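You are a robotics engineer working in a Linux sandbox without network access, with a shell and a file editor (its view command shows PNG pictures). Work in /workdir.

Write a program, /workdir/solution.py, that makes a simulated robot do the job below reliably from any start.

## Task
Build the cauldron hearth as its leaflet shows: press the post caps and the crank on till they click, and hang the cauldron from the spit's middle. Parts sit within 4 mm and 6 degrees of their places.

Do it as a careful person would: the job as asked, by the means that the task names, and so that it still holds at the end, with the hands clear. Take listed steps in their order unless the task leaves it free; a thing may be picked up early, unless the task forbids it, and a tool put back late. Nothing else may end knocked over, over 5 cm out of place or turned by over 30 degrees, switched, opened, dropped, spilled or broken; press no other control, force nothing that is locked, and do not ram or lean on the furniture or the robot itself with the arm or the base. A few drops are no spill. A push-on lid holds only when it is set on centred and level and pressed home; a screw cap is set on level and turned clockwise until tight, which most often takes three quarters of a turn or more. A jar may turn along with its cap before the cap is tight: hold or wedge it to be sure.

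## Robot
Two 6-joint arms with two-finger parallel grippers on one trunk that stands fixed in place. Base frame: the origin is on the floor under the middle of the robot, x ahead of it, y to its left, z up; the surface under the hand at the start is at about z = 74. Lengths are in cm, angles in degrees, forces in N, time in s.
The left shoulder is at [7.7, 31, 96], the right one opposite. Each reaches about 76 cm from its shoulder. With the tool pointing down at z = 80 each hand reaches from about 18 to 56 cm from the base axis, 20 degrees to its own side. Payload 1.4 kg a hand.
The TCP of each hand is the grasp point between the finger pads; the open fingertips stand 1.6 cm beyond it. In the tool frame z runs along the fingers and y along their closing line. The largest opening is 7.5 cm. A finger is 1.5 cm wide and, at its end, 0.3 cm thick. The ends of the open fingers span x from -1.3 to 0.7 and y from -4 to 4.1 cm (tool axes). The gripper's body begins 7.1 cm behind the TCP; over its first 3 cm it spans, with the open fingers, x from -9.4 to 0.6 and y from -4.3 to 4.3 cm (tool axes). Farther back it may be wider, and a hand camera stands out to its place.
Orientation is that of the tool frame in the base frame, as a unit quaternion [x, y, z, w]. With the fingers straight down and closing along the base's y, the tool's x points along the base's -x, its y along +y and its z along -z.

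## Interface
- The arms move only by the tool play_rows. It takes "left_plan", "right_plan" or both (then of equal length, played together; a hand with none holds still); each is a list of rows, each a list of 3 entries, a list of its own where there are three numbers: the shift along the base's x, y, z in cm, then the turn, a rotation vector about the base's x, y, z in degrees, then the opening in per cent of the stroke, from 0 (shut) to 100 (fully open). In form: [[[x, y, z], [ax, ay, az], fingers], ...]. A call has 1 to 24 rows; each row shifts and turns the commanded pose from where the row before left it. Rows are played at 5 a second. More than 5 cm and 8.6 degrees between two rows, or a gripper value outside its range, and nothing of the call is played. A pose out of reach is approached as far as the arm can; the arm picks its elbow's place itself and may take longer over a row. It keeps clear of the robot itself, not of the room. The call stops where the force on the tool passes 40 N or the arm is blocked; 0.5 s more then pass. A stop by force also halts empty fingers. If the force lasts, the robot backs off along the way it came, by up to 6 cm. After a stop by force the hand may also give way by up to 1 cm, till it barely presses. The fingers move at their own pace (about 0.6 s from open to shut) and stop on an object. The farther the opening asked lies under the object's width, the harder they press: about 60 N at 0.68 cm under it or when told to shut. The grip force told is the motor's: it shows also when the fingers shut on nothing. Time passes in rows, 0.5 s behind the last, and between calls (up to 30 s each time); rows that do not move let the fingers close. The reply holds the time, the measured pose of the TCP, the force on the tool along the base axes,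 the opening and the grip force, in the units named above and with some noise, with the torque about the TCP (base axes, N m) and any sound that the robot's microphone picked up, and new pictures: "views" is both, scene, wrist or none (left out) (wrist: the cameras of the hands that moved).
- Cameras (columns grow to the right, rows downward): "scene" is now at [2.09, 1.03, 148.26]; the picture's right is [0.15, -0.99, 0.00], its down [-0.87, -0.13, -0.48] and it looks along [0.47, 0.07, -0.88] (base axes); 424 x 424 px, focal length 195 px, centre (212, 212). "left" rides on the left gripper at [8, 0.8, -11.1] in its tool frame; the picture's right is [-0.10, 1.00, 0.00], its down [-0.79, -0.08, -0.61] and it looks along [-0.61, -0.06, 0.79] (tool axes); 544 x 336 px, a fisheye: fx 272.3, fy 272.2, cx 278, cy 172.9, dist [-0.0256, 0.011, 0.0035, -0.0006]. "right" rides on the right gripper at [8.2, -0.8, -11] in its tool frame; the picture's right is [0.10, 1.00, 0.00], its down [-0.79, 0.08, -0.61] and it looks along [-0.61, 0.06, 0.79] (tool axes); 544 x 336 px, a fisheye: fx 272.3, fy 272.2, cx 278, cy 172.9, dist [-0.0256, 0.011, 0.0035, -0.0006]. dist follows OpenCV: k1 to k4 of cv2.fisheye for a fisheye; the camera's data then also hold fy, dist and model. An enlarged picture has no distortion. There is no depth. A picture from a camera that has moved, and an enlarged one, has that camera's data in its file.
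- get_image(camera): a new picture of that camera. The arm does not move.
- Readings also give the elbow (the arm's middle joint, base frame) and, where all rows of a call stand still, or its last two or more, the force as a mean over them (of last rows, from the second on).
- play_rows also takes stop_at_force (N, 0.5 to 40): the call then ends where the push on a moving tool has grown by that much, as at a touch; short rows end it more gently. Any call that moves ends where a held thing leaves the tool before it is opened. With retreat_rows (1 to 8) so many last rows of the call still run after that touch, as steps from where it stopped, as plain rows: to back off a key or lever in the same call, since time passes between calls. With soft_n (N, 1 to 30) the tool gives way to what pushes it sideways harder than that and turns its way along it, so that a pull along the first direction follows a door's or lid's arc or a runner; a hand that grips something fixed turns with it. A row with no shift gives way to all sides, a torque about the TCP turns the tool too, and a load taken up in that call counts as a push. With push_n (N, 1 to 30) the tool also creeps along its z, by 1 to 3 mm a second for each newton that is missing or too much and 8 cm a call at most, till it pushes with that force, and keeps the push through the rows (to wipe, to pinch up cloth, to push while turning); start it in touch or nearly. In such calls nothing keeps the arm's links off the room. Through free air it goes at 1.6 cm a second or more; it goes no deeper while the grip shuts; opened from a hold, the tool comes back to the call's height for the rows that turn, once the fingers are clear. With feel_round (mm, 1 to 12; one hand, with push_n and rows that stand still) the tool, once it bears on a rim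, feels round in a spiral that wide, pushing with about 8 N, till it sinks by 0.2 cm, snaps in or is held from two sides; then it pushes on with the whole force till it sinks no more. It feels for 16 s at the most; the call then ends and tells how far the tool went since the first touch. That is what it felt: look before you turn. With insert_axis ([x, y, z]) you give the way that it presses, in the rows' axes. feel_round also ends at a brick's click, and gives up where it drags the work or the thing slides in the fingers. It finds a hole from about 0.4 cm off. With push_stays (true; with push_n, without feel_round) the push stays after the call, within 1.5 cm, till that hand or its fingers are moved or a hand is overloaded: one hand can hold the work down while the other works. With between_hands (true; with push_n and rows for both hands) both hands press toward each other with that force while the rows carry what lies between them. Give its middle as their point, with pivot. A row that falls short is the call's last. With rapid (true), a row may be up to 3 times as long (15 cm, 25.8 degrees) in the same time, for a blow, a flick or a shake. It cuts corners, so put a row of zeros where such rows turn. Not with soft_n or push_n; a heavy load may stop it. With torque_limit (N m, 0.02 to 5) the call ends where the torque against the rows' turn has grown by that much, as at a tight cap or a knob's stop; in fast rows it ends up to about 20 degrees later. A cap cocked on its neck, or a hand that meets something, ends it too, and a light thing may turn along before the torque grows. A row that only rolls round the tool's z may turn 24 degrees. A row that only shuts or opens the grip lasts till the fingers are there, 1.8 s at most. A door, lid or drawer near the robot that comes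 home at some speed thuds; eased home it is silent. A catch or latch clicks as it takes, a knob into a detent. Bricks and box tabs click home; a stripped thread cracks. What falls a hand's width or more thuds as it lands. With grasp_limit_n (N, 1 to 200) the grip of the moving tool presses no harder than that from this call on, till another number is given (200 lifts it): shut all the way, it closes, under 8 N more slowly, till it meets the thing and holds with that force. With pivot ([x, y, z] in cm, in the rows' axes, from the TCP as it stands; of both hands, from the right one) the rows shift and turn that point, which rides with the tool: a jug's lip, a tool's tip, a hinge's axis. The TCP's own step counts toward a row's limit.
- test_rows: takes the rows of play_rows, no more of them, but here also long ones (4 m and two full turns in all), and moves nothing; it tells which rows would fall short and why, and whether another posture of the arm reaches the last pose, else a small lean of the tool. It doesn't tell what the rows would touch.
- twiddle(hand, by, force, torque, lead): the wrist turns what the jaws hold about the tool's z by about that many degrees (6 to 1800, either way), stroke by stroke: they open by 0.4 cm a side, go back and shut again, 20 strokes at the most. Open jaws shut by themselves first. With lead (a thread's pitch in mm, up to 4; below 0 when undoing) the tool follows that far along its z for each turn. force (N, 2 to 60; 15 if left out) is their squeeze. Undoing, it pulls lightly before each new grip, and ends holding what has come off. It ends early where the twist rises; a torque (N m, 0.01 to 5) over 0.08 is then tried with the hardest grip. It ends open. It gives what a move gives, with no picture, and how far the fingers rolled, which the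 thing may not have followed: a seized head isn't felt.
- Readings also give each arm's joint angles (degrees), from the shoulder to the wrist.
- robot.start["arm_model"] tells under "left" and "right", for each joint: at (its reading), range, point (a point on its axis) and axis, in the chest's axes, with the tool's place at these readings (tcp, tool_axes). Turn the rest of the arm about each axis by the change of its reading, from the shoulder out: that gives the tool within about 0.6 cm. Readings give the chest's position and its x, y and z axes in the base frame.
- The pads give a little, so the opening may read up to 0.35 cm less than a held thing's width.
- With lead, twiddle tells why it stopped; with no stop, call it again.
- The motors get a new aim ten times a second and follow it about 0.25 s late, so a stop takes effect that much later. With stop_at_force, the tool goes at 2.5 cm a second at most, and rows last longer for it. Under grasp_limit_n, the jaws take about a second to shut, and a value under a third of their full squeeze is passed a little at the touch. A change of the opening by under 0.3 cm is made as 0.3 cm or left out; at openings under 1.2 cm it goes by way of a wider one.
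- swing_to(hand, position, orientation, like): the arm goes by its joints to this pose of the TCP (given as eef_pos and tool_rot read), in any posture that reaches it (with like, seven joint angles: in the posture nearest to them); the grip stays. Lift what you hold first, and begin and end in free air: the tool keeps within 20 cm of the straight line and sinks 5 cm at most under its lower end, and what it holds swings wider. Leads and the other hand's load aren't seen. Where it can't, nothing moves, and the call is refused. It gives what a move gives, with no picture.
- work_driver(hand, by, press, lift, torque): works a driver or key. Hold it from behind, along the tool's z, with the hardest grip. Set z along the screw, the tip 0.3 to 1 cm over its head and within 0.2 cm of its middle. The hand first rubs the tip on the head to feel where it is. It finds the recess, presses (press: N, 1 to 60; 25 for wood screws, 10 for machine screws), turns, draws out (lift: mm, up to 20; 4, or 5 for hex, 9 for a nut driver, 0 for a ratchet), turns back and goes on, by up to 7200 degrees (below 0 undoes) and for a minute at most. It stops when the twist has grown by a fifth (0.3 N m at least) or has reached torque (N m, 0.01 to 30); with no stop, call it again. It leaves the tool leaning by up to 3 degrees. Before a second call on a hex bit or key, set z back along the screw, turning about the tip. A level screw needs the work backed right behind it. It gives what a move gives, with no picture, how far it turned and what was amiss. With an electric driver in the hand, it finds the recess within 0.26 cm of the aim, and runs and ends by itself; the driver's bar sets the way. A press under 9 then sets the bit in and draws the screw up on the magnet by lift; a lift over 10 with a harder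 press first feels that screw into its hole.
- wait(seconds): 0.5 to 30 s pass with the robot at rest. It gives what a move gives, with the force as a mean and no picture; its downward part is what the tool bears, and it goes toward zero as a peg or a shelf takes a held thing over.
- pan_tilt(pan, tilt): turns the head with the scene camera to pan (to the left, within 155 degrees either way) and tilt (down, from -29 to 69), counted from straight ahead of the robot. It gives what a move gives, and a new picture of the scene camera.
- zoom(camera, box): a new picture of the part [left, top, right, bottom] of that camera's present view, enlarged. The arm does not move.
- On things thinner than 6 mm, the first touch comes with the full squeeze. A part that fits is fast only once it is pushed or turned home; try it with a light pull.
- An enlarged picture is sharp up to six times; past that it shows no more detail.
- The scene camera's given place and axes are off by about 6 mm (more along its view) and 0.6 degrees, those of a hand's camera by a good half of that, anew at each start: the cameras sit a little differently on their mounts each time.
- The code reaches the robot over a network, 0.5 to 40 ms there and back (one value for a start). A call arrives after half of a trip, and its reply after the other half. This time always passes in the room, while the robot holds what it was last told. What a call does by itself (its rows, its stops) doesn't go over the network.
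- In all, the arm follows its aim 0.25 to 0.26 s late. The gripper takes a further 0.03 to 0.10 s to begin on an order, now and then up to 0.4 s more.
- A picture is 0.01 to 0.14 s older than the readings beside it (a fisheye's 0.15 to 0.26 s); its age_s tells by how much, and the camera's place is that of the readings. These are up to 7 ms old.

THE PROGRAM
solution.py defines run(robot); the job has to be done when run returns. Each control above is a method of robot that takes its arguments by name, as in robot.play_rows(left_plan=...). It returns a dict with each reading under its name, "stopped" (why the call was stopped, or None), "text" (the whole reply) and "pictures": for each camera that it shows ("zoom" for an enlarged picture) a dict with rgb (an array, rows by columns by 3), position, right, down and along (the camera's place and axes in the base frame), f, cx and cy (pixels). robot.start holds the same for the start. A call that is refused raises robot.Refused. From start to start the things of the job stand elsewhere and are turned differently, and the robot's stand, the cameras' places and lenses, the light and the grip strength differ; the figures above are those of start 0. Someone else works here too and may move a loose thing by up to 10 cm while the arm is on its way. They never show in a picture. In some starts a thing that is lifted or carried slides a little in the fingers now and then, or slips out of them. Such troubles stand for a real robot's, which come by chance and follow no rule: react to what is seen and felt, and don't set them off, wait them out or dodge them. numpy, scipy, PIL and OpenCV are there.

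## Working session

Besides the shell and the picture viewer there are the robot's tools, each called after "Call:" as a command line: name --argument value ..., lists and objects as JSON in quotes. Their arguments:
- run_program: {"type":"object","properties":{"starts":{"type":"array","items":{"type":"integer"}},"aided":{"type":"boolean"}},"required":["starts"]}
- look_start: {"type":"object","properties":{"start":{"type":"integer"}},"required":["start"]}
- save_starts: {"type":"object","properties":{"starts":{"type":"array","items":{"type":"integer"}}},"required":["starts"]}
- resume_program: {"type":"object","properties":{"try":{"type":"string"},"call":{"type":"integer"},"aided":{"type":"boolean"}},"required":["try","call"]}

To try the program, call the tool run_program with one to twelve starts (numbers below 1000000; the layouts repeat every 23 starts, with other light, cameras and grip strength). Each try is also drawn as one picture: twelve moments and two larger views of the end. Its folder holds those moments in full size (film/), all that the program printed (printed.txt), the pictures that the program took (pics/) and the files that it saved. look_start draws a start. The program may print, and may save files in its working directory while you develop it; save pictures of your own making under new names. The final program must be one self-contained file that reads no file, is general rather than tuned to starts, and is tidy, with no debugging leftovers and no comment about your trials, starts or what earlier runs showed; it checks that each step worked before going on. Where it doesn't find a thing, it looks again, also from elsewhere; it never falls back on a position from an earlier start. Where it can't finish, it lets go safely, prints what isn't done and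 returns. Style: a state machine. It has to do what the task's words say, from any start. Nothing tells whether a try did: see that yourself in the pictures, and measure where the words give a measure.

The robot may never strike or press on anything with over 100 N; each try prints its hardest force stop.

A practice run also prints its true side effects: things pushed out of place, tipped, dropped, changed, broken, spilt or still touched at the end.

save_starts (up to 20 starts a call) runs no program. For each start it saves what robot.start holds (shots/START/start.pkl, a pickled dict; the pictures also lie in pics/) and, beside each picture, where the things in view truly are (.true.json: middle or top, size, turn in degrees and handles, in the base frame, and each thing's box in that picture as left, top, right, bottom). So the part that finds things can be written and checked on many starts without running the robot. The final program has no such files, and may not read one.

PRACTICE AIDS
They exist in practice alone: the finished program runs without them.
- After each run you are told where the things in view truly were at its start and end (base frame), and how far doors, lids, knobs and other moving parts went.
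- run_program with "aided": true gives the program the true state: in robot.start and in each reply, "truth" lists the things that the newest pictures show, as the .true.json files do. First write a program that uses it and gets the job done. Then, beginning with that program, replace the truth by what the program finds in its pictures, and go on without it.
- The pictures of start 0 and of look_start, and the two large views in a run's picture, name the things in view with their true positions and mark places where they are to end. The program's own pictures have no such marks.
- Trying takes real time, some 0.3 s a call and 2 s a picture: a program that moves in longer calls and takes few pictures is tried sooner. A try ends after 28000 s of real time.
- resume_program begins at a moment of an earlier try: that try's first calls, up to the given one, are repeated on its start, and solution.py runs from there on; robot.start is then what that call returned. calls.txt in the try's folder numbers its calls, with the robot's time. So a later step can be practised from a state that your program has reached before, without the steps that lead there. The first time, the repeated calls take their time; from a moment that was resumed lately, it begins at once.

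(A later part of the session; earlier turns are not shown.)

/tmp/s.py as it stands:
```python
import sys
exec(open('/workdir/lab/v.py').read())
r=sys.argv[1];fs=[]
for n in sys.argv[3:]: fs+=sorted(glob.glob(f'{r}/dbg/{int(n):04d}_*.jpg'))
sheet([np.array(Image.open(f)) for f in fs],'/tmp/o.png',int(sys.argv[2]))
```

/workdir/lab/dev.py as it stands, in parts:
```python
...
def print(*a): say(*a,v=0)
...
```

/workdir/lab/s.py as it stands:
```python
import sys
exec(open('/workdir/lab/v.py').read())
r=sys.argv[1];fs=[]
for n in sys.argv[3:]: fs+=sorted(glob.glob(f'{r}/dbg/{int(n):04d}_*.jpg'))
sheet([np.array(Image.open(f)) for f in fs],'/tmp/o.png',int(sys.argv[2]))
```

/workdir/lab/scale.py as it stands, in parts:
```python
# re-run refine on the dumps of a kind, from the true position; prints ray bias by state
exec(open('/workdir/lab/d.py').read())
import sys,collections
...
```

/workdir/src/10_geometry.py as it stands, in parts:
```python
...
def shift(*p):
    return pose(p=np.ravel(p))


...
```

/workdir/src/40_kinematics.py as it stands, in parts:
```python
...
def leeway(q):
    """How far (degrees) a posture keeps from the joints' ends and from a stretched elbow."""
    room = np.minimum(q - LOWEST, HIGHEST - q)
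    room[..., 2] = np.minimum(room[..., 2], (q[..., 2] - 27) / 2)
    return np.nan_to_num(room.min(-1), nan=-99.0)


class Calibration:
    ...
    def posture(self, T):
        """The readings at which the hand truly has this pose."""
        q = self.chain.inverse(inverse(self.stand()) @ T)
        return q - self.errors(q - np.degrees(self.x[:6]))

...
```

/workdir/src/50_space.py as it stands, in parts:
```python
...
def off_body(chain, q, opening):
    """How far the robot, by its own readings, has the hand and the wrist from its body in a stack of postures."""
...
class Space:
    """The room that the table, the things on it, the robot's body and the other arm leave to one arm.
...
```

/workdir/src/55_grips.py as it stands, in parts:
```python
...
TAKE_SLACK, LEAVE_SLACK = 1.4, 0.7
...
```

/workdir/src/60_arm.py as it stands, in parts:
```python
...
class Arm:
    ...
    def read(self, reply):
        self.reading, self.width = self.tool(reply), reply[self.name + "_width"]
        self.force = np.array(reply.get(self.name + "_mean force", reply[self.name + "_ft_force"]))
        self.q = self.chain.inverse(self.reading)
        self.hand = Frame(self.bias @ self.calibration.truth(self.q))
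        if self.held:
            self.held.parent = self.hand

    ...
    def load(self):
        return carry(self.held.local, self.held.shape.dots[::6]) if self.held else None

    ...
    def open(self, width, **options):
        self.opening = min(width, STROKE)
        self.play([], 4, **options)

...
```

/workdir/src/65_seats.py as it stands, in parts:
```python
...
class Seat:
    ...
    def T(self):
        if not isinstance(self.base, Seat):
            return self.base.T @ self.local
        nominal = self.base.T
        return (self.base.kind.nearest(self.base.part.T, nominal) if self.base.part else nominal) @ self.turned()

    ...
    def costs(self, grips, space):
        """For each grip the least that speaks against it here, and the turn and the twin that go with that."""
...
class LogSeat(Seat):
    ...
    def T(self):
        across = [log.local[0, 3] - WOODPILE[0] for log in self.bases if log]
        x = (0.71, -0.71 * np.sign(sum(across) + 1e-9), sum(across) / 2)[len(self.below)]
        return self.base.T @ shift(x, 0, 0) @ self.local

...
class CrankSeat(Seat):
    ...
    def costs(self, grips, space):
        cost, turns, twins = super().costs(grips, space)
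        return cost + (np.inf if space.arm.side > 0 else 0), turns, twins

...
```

Call:
run_program --starts '[46,47,48,52,53,54]' --aided true

```text
start 46: the program ran to its end; ended at 1788 s after 1046 calls; force stops 0; side effects: none; picture: runs/031_start46/film.png
truly, at the start (base frame, cm): flame light middle [38.9, 18.5, 76.8], turned 100.0 degrees; fire ring middle [55.4, 43.7, 74.7], turned 94.0 degrees; forked post middle [56.1, 32.0, 83.0], turned -90.0 degrees; forked post middle [56.1, 26.2, 83.0], turned 0.0 degrees; spit bar middle [44.8, -28.0, 76.5], turned -90.0 degrees; big spit gear middle [55.3, -21.9, 77.4], turned 180.0 degrees; little spit gear middle [55.3, -16.4, 76.6], turned 180.0 degrees; hook cauldron middle [49.8, 20.9, 79.9], turned -131.0 degrees; fire log middle [34.5, 11.5, 75.6], turned 177.0 degrees; fire log middle [34.5, 2.0, 75.6], turned 177.0 degrees; fire log middle [34.5, -7.5, 75.6], turned 177.0 degrees; little pumpkin middle [34.0, -21.5, 77.2], turned -6.0 degrees; little toadstool middle [61.8, -28.7, 75.4], turned -86.0 degrees; post cap middle [32.5, 34.4, 76.0], turned -19.0 degrees; post cap middle [61.1, 27.2, 75.8], turned 142.0 degrees; spit crank middle [47.2, -19.0, 75.7], turned 0.0 degrees
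truly, at the end (base frame, cm): flame light middle [51.0, 2.2, 78.4], turned 99.0 degrees; fire ring middle [51.0, 2.1, 77.8], turned 30.0 degrees; forked post middle [51.1, -5.3, 83.6], turned -90.0 degrees; forked post middle [51.1, 9.7, 83.6], turned -90.0 degrees; spit bar middle [51.0, 1.8, 90.1], turned 0.0 degrees; big spit gear middle [51.0, -6.9, 90.0], turned 180.0 degrees; little spit gear middle [51.0, -7.7, 90.0], turned -180.0 degrees; hook cauldron middle [51.0, 2.3, 85.9], turned -90.0 degrees; fire log middle [44.6, 8.6, 77.8], turned 27.0 degrees; fire log middle [43.1, 8.4, 77.8], turned -180.0 degrees; fire log middle [43.9, 8.6, 78.9], turned 0.0 degrees; little pumpkin middle [43.9, -6.9, 77.8], turned 74.0 degrees; little toadstool middle [43.5, -0.9, 78.0], turned -120.0 degrees; post cap middle [51.1, -5.3, 91.9], turned -90.0 degrees; post cap middle [51.1, 9.7, 91.9], turned 90.0 degrees; spit crank middle [51.1, -10.2, 88.7], turned 0.0 degrees
573 setback: the fingers missed the little gear
716 setback: the little gear doesn't go in
839 setback: the little gear doesn't go in
1046 the hearth is built
1046 end 1320s

start 47: the program ran to its end; ended at 328 s after 141 calls; force stops 0; side effects: none; picture: runs/031_start47/film.png
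truly, at the start (base frame, cm): flame light middle [61.5, 23.1, 76.4], turned 106.0 degrees; fire ring middle [41.3, 40.8, 74.7], turned -39.0 degrees; forked post middle [56.1, 27.0, 83.0], turned -90.0 degrees; forked post middle [56.1, 21.2, 83.0], turned 0.0 degrees; spit bar middle [44.8, -33.0, 76.5], turned -90.0 degrees; big spit gear middle [55.3, -26.9, 77.4], turned 180.0 degrees; little spit gear middle [55.3, -21.4, 76.6], turned 180.0 degrees; hook cauldron middle [42.5, 23.7, 79.9], turned 179.0 degrees; fire log middle [34.5, 6.5, 75.6], turned 179.0 degrees; fire log middle [34.5, -3.0, 75.6], turned 179.0 degrees; fire log middle [34.5, -12.5, 75.6], turned 179.0 degrees; little pumpkin middle [31.6, 14.0, 77.2], turned 121.0 degrees; little toadstool middle [40.7, -19.2, 77.4], turned -74.0 degrees; post cap middle [38.0, 30.9, 75.7], turned 130.0 degrees; post cap middle [29.2, 20.1, 75.6], turned -93.0 degrees; spit crank middle [47.2, -24.0, 75.7], turned 0.0 degrees
truly, at the end (base frame, cm): flame light middle [61.5, 23.1, 76.4], turned 106.0 degrees; fire ring middle [41.3, 40.8, 74.7], turned -39.0 degrees; forked post middle [56.1, 27.0, 83.0], turned -90.0 degrees; forked post middle [56.1, 21.2, 83.0], turned 0.0 degrees; spit bar middle [44.8, -33.0, 76.5], turned -90.0 degrees; big spit gear middle [55.3, -26.9, 77.4], turned 180.0 degrees; little spit gear middle [55.3, -21.4, 76.6], turned 180.0 degrees; hook cauldron middle [42.5, 23.7, 79.9], turned 179.0 degrees; fire log middle [34.5, 6.5, 75.6], turned 179.0 degrees; fire log middle [34.5, -3.0, 75.6], turned 179.0 degrees; fire log middle [34.5, -12.5, 75.6], turned 179.0 degrees; little pumpkin middle [31.6, 14.0, 77.2], turned 121.0 degrees; little toadstool middle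 [40.7, -19.2, 77.4], turned -74.0 degrees; post cap middle [38.0, 30.9, 75.7], turned 130.0 degrees; post cap middle [29.2, 20.1, 75.6], turned -93.0 degrees; spit crank middle [47.2, -24.0, 75.7], turned 0.0 degrees
105 setback: no grip suits the flame
110 setback: no grip suits the flame
115 setback: no grip suits the flame
120 setback: no grip suits the flame
125 setback: no grip suits the flame
130 setback: no grip suits the flame
135 setback: no grip suits the flame
140 setback: no grip suits the flame
141 not done: flame, ring, log, log, log, toadstool, pumpkin, post, post, spit, cap, cap, big gear, little gear, crank, cauldron
141 end 275s

start 48: the program ran to its end; ended at 1492 s after 829 calls; force stops 0; side effects: none; picture: runs/031_start48/film.png
truly, at the start (base frame, cm): flame light middle [33.4, 23.5, 76.8], turned 179.0 degrees; fire ring middle [63.9, 41.0, 74.7], turned 43.0 degrees; forked post middle [56.1, 37.0, 83.0], turned -90.0 degrees; forked post middle [56.1, 31.2, 83.0], turned 0.0 degrees; spit bar middle [44.8, -23.0, 76.5], turned -90.0 degrees; big spit gear middle [55.3, -16.9, 77.4], turned 180.0 degrees; little spit gear middle [55.3, -11.4, 76.6], turned 180.0 degrees; hook cauldron middle [40.3, 26.7, 79.9], turned 78.0 degrees; fire log middle [34.5, 16.5, 75.6], turned 176.0 degrees; fire log middle [34.5, 7.0, 75.6], turned 176.0 degrees; fire log middle [34.5, -2.5, 75.6], turned 176.0 degrees; little pumpkin middle [32.8, -10.6, 77.2], turned -132.0 degrees; little toadstool middle [40.8, -17.8, 77.4], turned 93.0 degrees; post cap middle [42.0, 35.8, 76.0], turned 6.0 degrees; post cap middle [27.2, 29.6, 74.8], turned 171.0 degrees; spit crank middle [47.2, -14.0, 75.7], turned 0.0 degrees
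truly, at the end (base frame, cm): flame light middle [51.1, 7.1, 78.4], turned -127.0 degrees; fire ring middle [51.2, 7.2, 77.8], turned 61.0 degrees; forked post middle [51.1, -0.4, 83.6], turned -90.0 degrees; forked post middle [51.1, 14.6, 83.6], turned -90.0 degrees; spit bar middle [51.1, 6.7, 90.1], turned -180.0 degrees; big spit gear middle [51.1, -2.0, 90.0], turned -180.0 degrees; little spit gear middle [51.2, -2.8, 90.0], turned -180.0 degrees; hook cauldron middle [62.7, 6.4, 76.4], turned 68.0 degrees; fire log middle [44.6, 13.5, 77.8], turned 48.0 degrees; fire log middle [43.2, 13.6, 77.8], turned -1.0 degrees; fire log middle [43.9, 13.5, 78.9], turned 89.0 degrees; little pumpkin middle [43.9, -1.9, 77.8], turned -73.0 degrees; little toadstool middle [43.5, 4.1, 78.0], turned 19.0 degrees; post cap middle [51.1, 14.6, 91.9], turned -90.0 degrees; post cap middle [51.1, -0.4, 91.9], turned 89.0 degrees; spit crank middle [51.2, -5.3, 88.7], turned 2.0 degrees
492 setback: stopped in row 13 (left hand): the held thing left the tool; the commanded pose is now the measured one
645 setback: the little gear doesn't sit right
784 setback: the cauldron doesn't sit right
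800 setback: no grip suits the cauldron
805 setback: no grip suits the cauldron
810 setback: no grip suits the cauldron
815 setback: no grip suits the cauldron
820 setback: no grip suits the cauldron
824 setback: no grip suits the cauldron
828 setback: no grip suits the cauldron
829 not done: cauldron
829 end 1154s

start 52: the program ran to its end; ended at 831 s after 473 calls; force stops 0; side effects: none; picture: runs/031_start52/film.png
truly, at the start (base frame, cm): flame light middle [23.8, 17.1, 76.4], turned -25.0 degrees; fire ring middle [42.8, 47.0, 74.7], turned -177.0 degrees; forked post middle [51.1, 32.0, 83.0], turned -90.0 degrees; forked post middle [51.1, 26.2, 83.0], turned 0.0 degrees; spit bar middle [39.8, -28.0, 76.5], turned -90.0 degrees; big spit gear middle [50.3, -21.9, 77.4], turned 180.0 degrees; little spit gear middle [50.3, -16.4, 76.6], turned 180.0 degrees; hook cauldron middle [52.2, 19.8, 79.9], turned 9.0 degrees; fire log middle [29.5, 11.5, 75.6], turned 176.0 degrees; fire log middle [29.5, 2.0, 75.6], turned 176.0 degrees; fire log middle [29.5, -7.5, 75.6], turned 176.0 degrees; little pumpkin middle [26.0, -21.1, 77.2], turned 43.0 degrees; little toadstool middle [24.4, -14.0, 76.5], turned -71.0 degrees; post cap middle [23.5, 34.2, 75.1], turned 105.0 degrees; post cap middle [25.8, 5.4, 76.0], turned 104.0 degrees; spit crank middle [42.2, -19.0, 75.7], turned 0.0 degrees
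truly, at the end (base frame, cm): flame light middle [46.0, 2.0, 78.4], turned -139.0 degrees; fire ring middle [46.1, 2.0, 77.8], turned -150.0 degrees; forked post middle [46.1, -5.5, 83.6], turned -90.0 degrees; forked post middle [46.1, 9.5, 83.6], turned -91.0 degrees; spit bar middle [46.1, 1.3, 90.1], turned 0.0 degrees; big spit gear middle [50.3, -21.9, 77.4], turned 180.0 degrees; little spit gear middle [50.3, -16.4, 76.6], turned 180.0 degrees; hook cauldron middle [52.2, 19.8, 79.9], turned 9.0 degrees; fire log middle [39.6, 8.5, 77.8], turned 172.0 degrees; fire log middle [38.2, 8.4, 77.8], turned 45.0 degrees; fire log middle [38.9, 8.5, 78.9], turned 93.0 degrees; little pumpkin middle [38.9, -7.0, 77.8], turned 71.0 degrees; little toadstool middle [38.5, -1.0, 78.0], turned -31.0 degrees; post cap middle [23.5, 34.2, 75.1], turned 105.0 degrees; post cap middle [46.1, 9.5, 91.9], turned 89.0 degrees; spit crank middle [42.2, -19.0, 75.7], turned 0.0 degrees
444 setback: no grip suits the cap
448 setback: no grip suits the cap
452 setback: no grip suits the cap
456 setback: no grip suits the cap
460 setback: no grip suits the cap
464 setback: no grip suits the cap
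468 setback: no grip suits the cap
472 setback: no grip suits the cap
473 not done: cap, big gear, little gear, crank, cauldron
473 end 687s

start 53: the program ran to its end; ended at 1268 s after 728 calls; force stops 0; side effects: none; picture: runs/031_start53/film.png
truly, at the start (base frame, cm): flame light middle [35.6, 22.6, 76.8], turned -166.0 degrees; fire ring middle [37.7, 45.0, 74.7], turned 137.0 degrees; forked post middle [51.1, 32.0, 83.0], turned -90.0 degrees; forked post middle [51.1, 26.2, 83.0], turned 0.0 degrees; spit bar middle [39.8, -28.0, 76.5], turned -90.0 degrees; big spit gear middle [50.3, -21.9, 77.4], turned 180.0 degrees; little spit gear middle [50.3, -16.4, 76.6], turned 180.0 degrees; hook cauldron middle [50.3, 20.0, 79.9], turned -70.0 degrees; fire log middle [29.5, 11.5, 75.6], turned 178.0 degrees; fire log middle [29.5, 2.0, 75.6], turned 178.0 degrees; fire log middle [29.5, -7.5, 75.6], turned 178.0 degrees; little pumpkin middle [24.5, -4.6, 76.3], turned 178.0 degrees; little toadstool middle [34.5, -16.6, 77.4], turned -143.0 degrees; post cap middle [56.4, 34.4, 75.5], turned 12.0 degrees; post cap middle [30.6, 21.6, 76.0], turned -85.0 degrees; spit crank middle [42.2, -19.0, 75.7], turned 0.0 degrees
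truly, at the end (base frame, cm): flame light middle [46.1, 2.0, 78.4], turned -125.0 degrees; fire ring middle [46.1, 1.9, 77.8], turned 15.0 degrees; forked post middle [46.1, -5.5, 83.6], turned -90.0 degrees; forked post middle [46.1, 9.5, 83.6], turned -90.0 degrees; spit bar middle [46.1, 1.7, 90.1], turned -180.0 degrees; big spit gear middle [46.2, -7.0, 90.0], turned -180.0 degrees; little spit gear middle [46.2, -7.8, 90.0], turned -180.0 degrees; hook cauldron middle [46.1, 2.2, 85.9], turned -90.0 degrees; fire log middle [39.6, 8.5, 77.8], turned 116.0 degrees; fire log middle [38.1, 8.7, 77.8], turned 0.0 degrees; fire log middle [38.9, 8.7, 78.9], turned 178.0 degrees; little pumpkin middle [38.9, -7.0, 77.8], turned -146.0 degrees; little toadstool middle [38.5, -0.9, 78.0], turned 175.0 degrees; post cap middle [46.1, -5.5, 91.9], turned -90.0 degrees; post cap middle [46.1, 9.5, 91.9], turned -90.0 degrees; spit crank middle [46.2, -10.3, 88.7], turned 4.0 degrees
728 the hearth is built
728 end 999s

start 54: the program ran to its end; ended at 1615 s after 907 calls; force stops 0; side effects: none; picture: runs/031_start54/film.png
truly, at the start (base frame, cm): flame light middle [25.6, 20.8, 76.8], turned 81.0 degrees; fire ring middle [38.8, 28.7, 75.6], turned 14.0 degrees; forked post middle [51.1, 27.0, 83.0], turned -90.0 degrees; forked post middle [51.1, 21.2, 83.0], turned 0.0 degrees; spit bar middle [39.8, -33.0, 76.5], turned -90.0 degrees; big spit gear middle [50.3, -26.9, 77.4], turned -180.0 degrees; little spit gear middle [50.3, -21.4, 76.6], turned 180.0 degrees; hook cauldron middle [50.3, 15.0, 79.9], turned -70.0 degrees; fire log middle [29.5, 6.5, 75.6], turned 179.0 degrees; fire log middle [29.5, -3.0, 75.6],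 turned 179.0 degrees; fire log middle [29.5, -12.5, 75.6], turned 179.0 degrees; little pumpkin middle [21.3, -22.0, 75.9], turned 48.0 degrees; little toadstool middle [29.0, -28.9, 77.4], turned -4.0 degrees; post cap middle [35.9, 36.0, 75.1], turned -84.0 degrees; post cap middle [33.5, 12.8, 76.0], turned 24.0 degrees; spit crank middle [42.2, -24.0, 75.7], turned 0.0 degrees
truly, at the end (base frame, cm): flame light middle [46.0, -2.9, 78.4], turned 152.0 degrees; fire ring middle [46.0, -2.9, 77.8], turned 45.0 degrees; forked post middle [46.1, -10.4, 83.6], turned -90.0 degrees; forked post middle [46.1, 4.6, 83.6], turned -90.0 degrees; spit bar middle [46.1, -3.3, 90.1], turned 178.0 degrees; big spit gear middle [46.0, -11.9, 90.0], turned 180.0 degrees; little spit gear middle [46.0, -12.7, 90.0], turned 180.0 degrees; hook cauldron middle [46.1, -2.7, 85.9], turned -91.0 degrees; fire log middle [39.6, 3.6, 77.8], turned -133.0 degrees; fire log middle [38.1, 3.4, 77.8], turned 0.0 degrees; fire log middle [38.9, 3.3, 78.9], turned 0.0 degrees; little pumpkin middle [38.9, -11.9, 77.8], turned -105.0 degrees; little toadstool middle [38.5, -5.9, 78.0], turned 106.0 degrees; post cap middle [46.1, -10.4, 91.9], turned 91.0 degrees; post cap middle [46.1, 4.6, 91.9], turned 90.0 degrees; spit crank middle [46.1, -15.3, 88.7], turned 3.0 degrees
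158 setback: the log isn't where it was
345 setback: the pumpkin doesn't sit right
364 setback: a pose is out of reach
367 setback: the pumpkin can't be put on as it is held
907 the hearth is built
907 end 1180s
```

```bash
cd /workdir
cat > lab/why.py <<'E'
exec(open('/workdir/lab/d.py').read())
def ck(run,n,st='choose'):
    f=[f for f in sorted(glob.glob(f'/workdir/runs/{run}/ck/*_{st}.pkl')) if int(f.split('/')[-1][:4])<=n][-1]
    job=load(f,None,K)[0];return job
def why(job,part=None,seat=None):
    part=part or job.part;seat=seat or job.seat;G=part.kind.grips
    print(part.kind.name,part.middle,'axis',part.T[:3,2],'grips',G.poses.shape[:2])
    for a in job.arms:
        sp=Space(a,[part],alone=True,lenient=True);H=(part.T@G.poses).reshape(-1,4,4);w=np.repeat(G.widths,G.poses.shape[1]);q=a.calibration.posture(H)
        r=leeway(q)>0.5;b=r.copy();b[r]=off_body(a.chain,q[r],w[r]+1.4)>0.1
        room=np.full(len(H),-9.);room[b]=sp.room(H[b],q[b],w[b]+1.4,2)
        lift=[shift(0,0,h)@part.T for h in (0,1.5,3)];c=G.costs(sp,lift,TAKE_SLACK);pl=seat.costs(G,sp)[0]
        print(a.name,'reach',r.sum(),'body',b.sum(),'room',(room>-.2).sum(),'best room',room.max(),'picks',np.isfinite(c).sum(),c.min(),'places',np.isfinite(pl).sum(),'both',np.isfinite(c.min(1)+pl).sum())
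E
cat > /tmp/t.py <<'E'
exec(open('/workdir/lab/why.py').read())
for run,n in (('031_start47',135),('031_start52',468),('031_start48',824)): why(ck(run,n))
E
python3 /tmp/t.py; awk '$1>=762 && $1<=800' runs/031_start48/full.txt | grep -v "^[0-9]* guess" | cut -c1-140;  python3 lab/s.py runs/031_start48 5 $(ls runs/031_start48/dbg | cut -c1-4 | awk '$1>=762 && $1<=784' | sort -u | tail -8)
```

```text
0 flame [61.61 22.31 76.47] axis [0.43 -0.01 0.9] grips (216, 24)
0 left reach 331 body 331 room 4 best room -0.05 picks 0 inf places 21 both 0
0 right reach 0 body 0 room 0 best room -9.00 picks 0 inf places 29 both 0
0 cap [22.89 33.94 75.19] axis [-0.01 -0. 1. ] grips (324, 2)
0 left reach 154 body 68 room 8 best room 0.62 picks 8 0.61 places 48 both 0
0 right reach 21 body 21 room 0 best room -0.54 picks 0 inf places 103 both 0
0 cauldron [62.29 6.15 76.48] axis [0.92 0.02 -0.39] grips (2228, 1)
0 left reach 229 body 229 room 4 best room 0.05 picks 0 inf places 142 both 0
0 right reach 214 body 214 room 0 best room -0.43 picks 0 inf places 103 both 0
762 at [4.41 0.01 1.67] [-0.1 0.1 -0.1] F [1.1 -0.4 -0.1] w 0.32
764 see cauldron [0. 0.69 0.91] h 0.03 p 0.18 1.2 e [-0.15 -0.01 -0.08] tilt 1.1/3 ray -0.6%
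765 at [2.07 0.01 1.59] [-0.1 0.1 -0.2] F [1.7 -0.9 -0.1] w 0.32
767 see cauldron [0.97 0.67 0.85] h 0.09 p 0.13 1.0 e [-0.08 -0.03 -0.07] tilt 0.7/2 ray -0.2%
768 at [0.98 0.04 1.66] [0.1 0.1 -0.1] F [1.1 -0.2 -0.6] w 0.32
770 see cauldron [0.94 0.7 0.81] h 0.04 p 0.04 0.4 e [-0.09 -0.08 -0.02] tilt 0.2/3 ray -0.4%
771 at [0.54 -0.08 1.56] [-0.4 -0.2 0.1] F [1. -0.6 -0.7] w 0.32
773 see cauldron [0.84 0.71 0.73] h 0.23 p 0.01 0.1 e [-0.19 0. 0.18] tilt 0.3/3 ray -1.6%
774 at [0.35 -0.07 1.32] [-0.4 -0.4 0.1] F [1. -0.2 -0.2] w 0.32
776 see cauldron [0.81 0.73 0.79] h 0.16 p 0.01 0.2 e [-0.28 0.04 0.25] tilt 0.5/2 ray -2.3%
776 - hang 18s
777 at [0.22 -0.06 1.46] [-0.3 -0.2 0.] F [0.3 0.6 -0.8] w 0.32
779 - release 3s
780 see cauldron [0.88 0.19 0.76] h 0.23 p 0.12 1.0 e [-11.5 0.81 9.43] tilt 0.3/114 ray -72.4%
782 see cauldron [0.95 0.19 0.83] h 0.11 p 0.12 0.6 e [-11.82 0.44 9.56] tilt 1.0/114 ray -45.7%
784 see cauldron [0.91 0.18 0.91] h 0.04 p 0.08 0.9 e [-11.23 1.16 9.35] tilt 3.1/114 ray -56.1%
784 setback: the cauldron doesn't sit right
784 - recover 0s
789 inspect cauldron False [-0.7 0.13] [50.9 7.3 85.6] e [-11.22 1.19 9.21] tilt 4.1/114 ray -51.9%
800 inspect cauldron True [0.78 0.71] [62.2 5.9 76.5] e [0.08 -0.12 0.07] tilt 112.1/114 ray 0.1%
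800 - choose 17s
800 setback: no grip suits the cauldron
800 - recover 0s
```

```bash
cd /workdir; wc -l src/*.py; cat dev.sh
```

```text
[ctx3] Cauldron geometry: leaflet orientation needs hand-vs-pot pitch >=72 deg w/ belly grip (mirror orientation >=56) -> needs handover (camera hits table otherwise).
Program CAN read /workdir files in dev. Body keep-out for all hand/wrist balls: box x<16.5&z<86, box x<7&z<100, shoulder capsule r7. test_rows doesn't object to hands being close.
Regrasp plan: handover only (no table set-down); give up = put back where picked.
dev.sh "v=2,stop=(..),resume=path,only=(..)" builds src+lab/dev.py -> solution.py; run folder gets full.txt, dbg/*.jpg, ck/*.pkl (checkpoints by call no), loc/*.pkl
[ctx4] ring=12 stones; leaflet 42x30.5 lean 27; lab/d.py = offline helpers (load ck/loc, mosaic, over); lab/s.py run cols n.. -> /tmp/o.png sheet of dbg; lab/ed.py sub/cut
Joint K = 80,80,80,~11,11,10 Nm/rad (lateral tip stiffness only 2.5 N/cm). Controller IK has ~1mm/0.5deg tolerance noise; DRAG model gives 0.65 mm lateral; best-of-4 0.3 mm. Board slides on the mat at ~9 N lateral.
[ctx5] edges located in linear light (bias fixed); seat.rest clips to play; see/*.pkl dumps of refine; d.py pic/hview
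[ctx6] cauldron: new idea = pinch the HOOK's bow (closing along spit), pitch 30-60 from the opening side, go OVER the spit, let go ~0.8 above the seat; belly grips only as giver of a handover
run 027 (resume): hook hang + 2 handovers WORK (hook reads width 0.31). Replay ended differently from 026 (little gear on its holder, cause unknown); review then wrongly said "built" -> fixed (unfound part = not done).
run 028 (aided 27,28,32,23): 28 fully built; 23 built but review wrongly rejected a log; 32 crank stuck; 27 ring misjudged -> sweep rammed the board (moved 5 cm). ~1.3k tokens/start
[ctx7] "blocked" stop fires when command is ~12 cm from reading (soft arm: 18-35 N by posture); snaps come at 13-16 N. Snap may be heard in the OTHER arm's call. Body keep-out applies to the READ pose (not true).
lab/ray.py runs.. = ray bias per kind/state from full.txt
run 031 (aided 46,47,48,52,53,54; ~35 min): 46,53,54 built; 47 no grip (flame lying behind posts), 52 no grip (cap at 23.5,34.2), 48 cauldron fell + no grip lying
    10 src/00_head.py
   263 src/10_geometry.py
   280 src/20_vision.py
    95 src/25_colour.py
   209 src/30_kit.py
   234 src/35_world.py
   162 src/40_kinematics.py
    53 src/45_hand.py
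   133 src/50_space.py
   123 src/55_grips.py
   292 src/60_arm.py
   208 src/65_seats.py
    25 src/68_plan.py
   120 src/70_search.py
   410 src/80_job.py
  2617 total
#!/bin/bash
# dev.sh "python dict items"  [extra.py]
cd /workdir; (cat src/*.py lab/dev.py $2; echo "CFG=dict($1)") > solution.py; python3 -m py_compile solution.py
```

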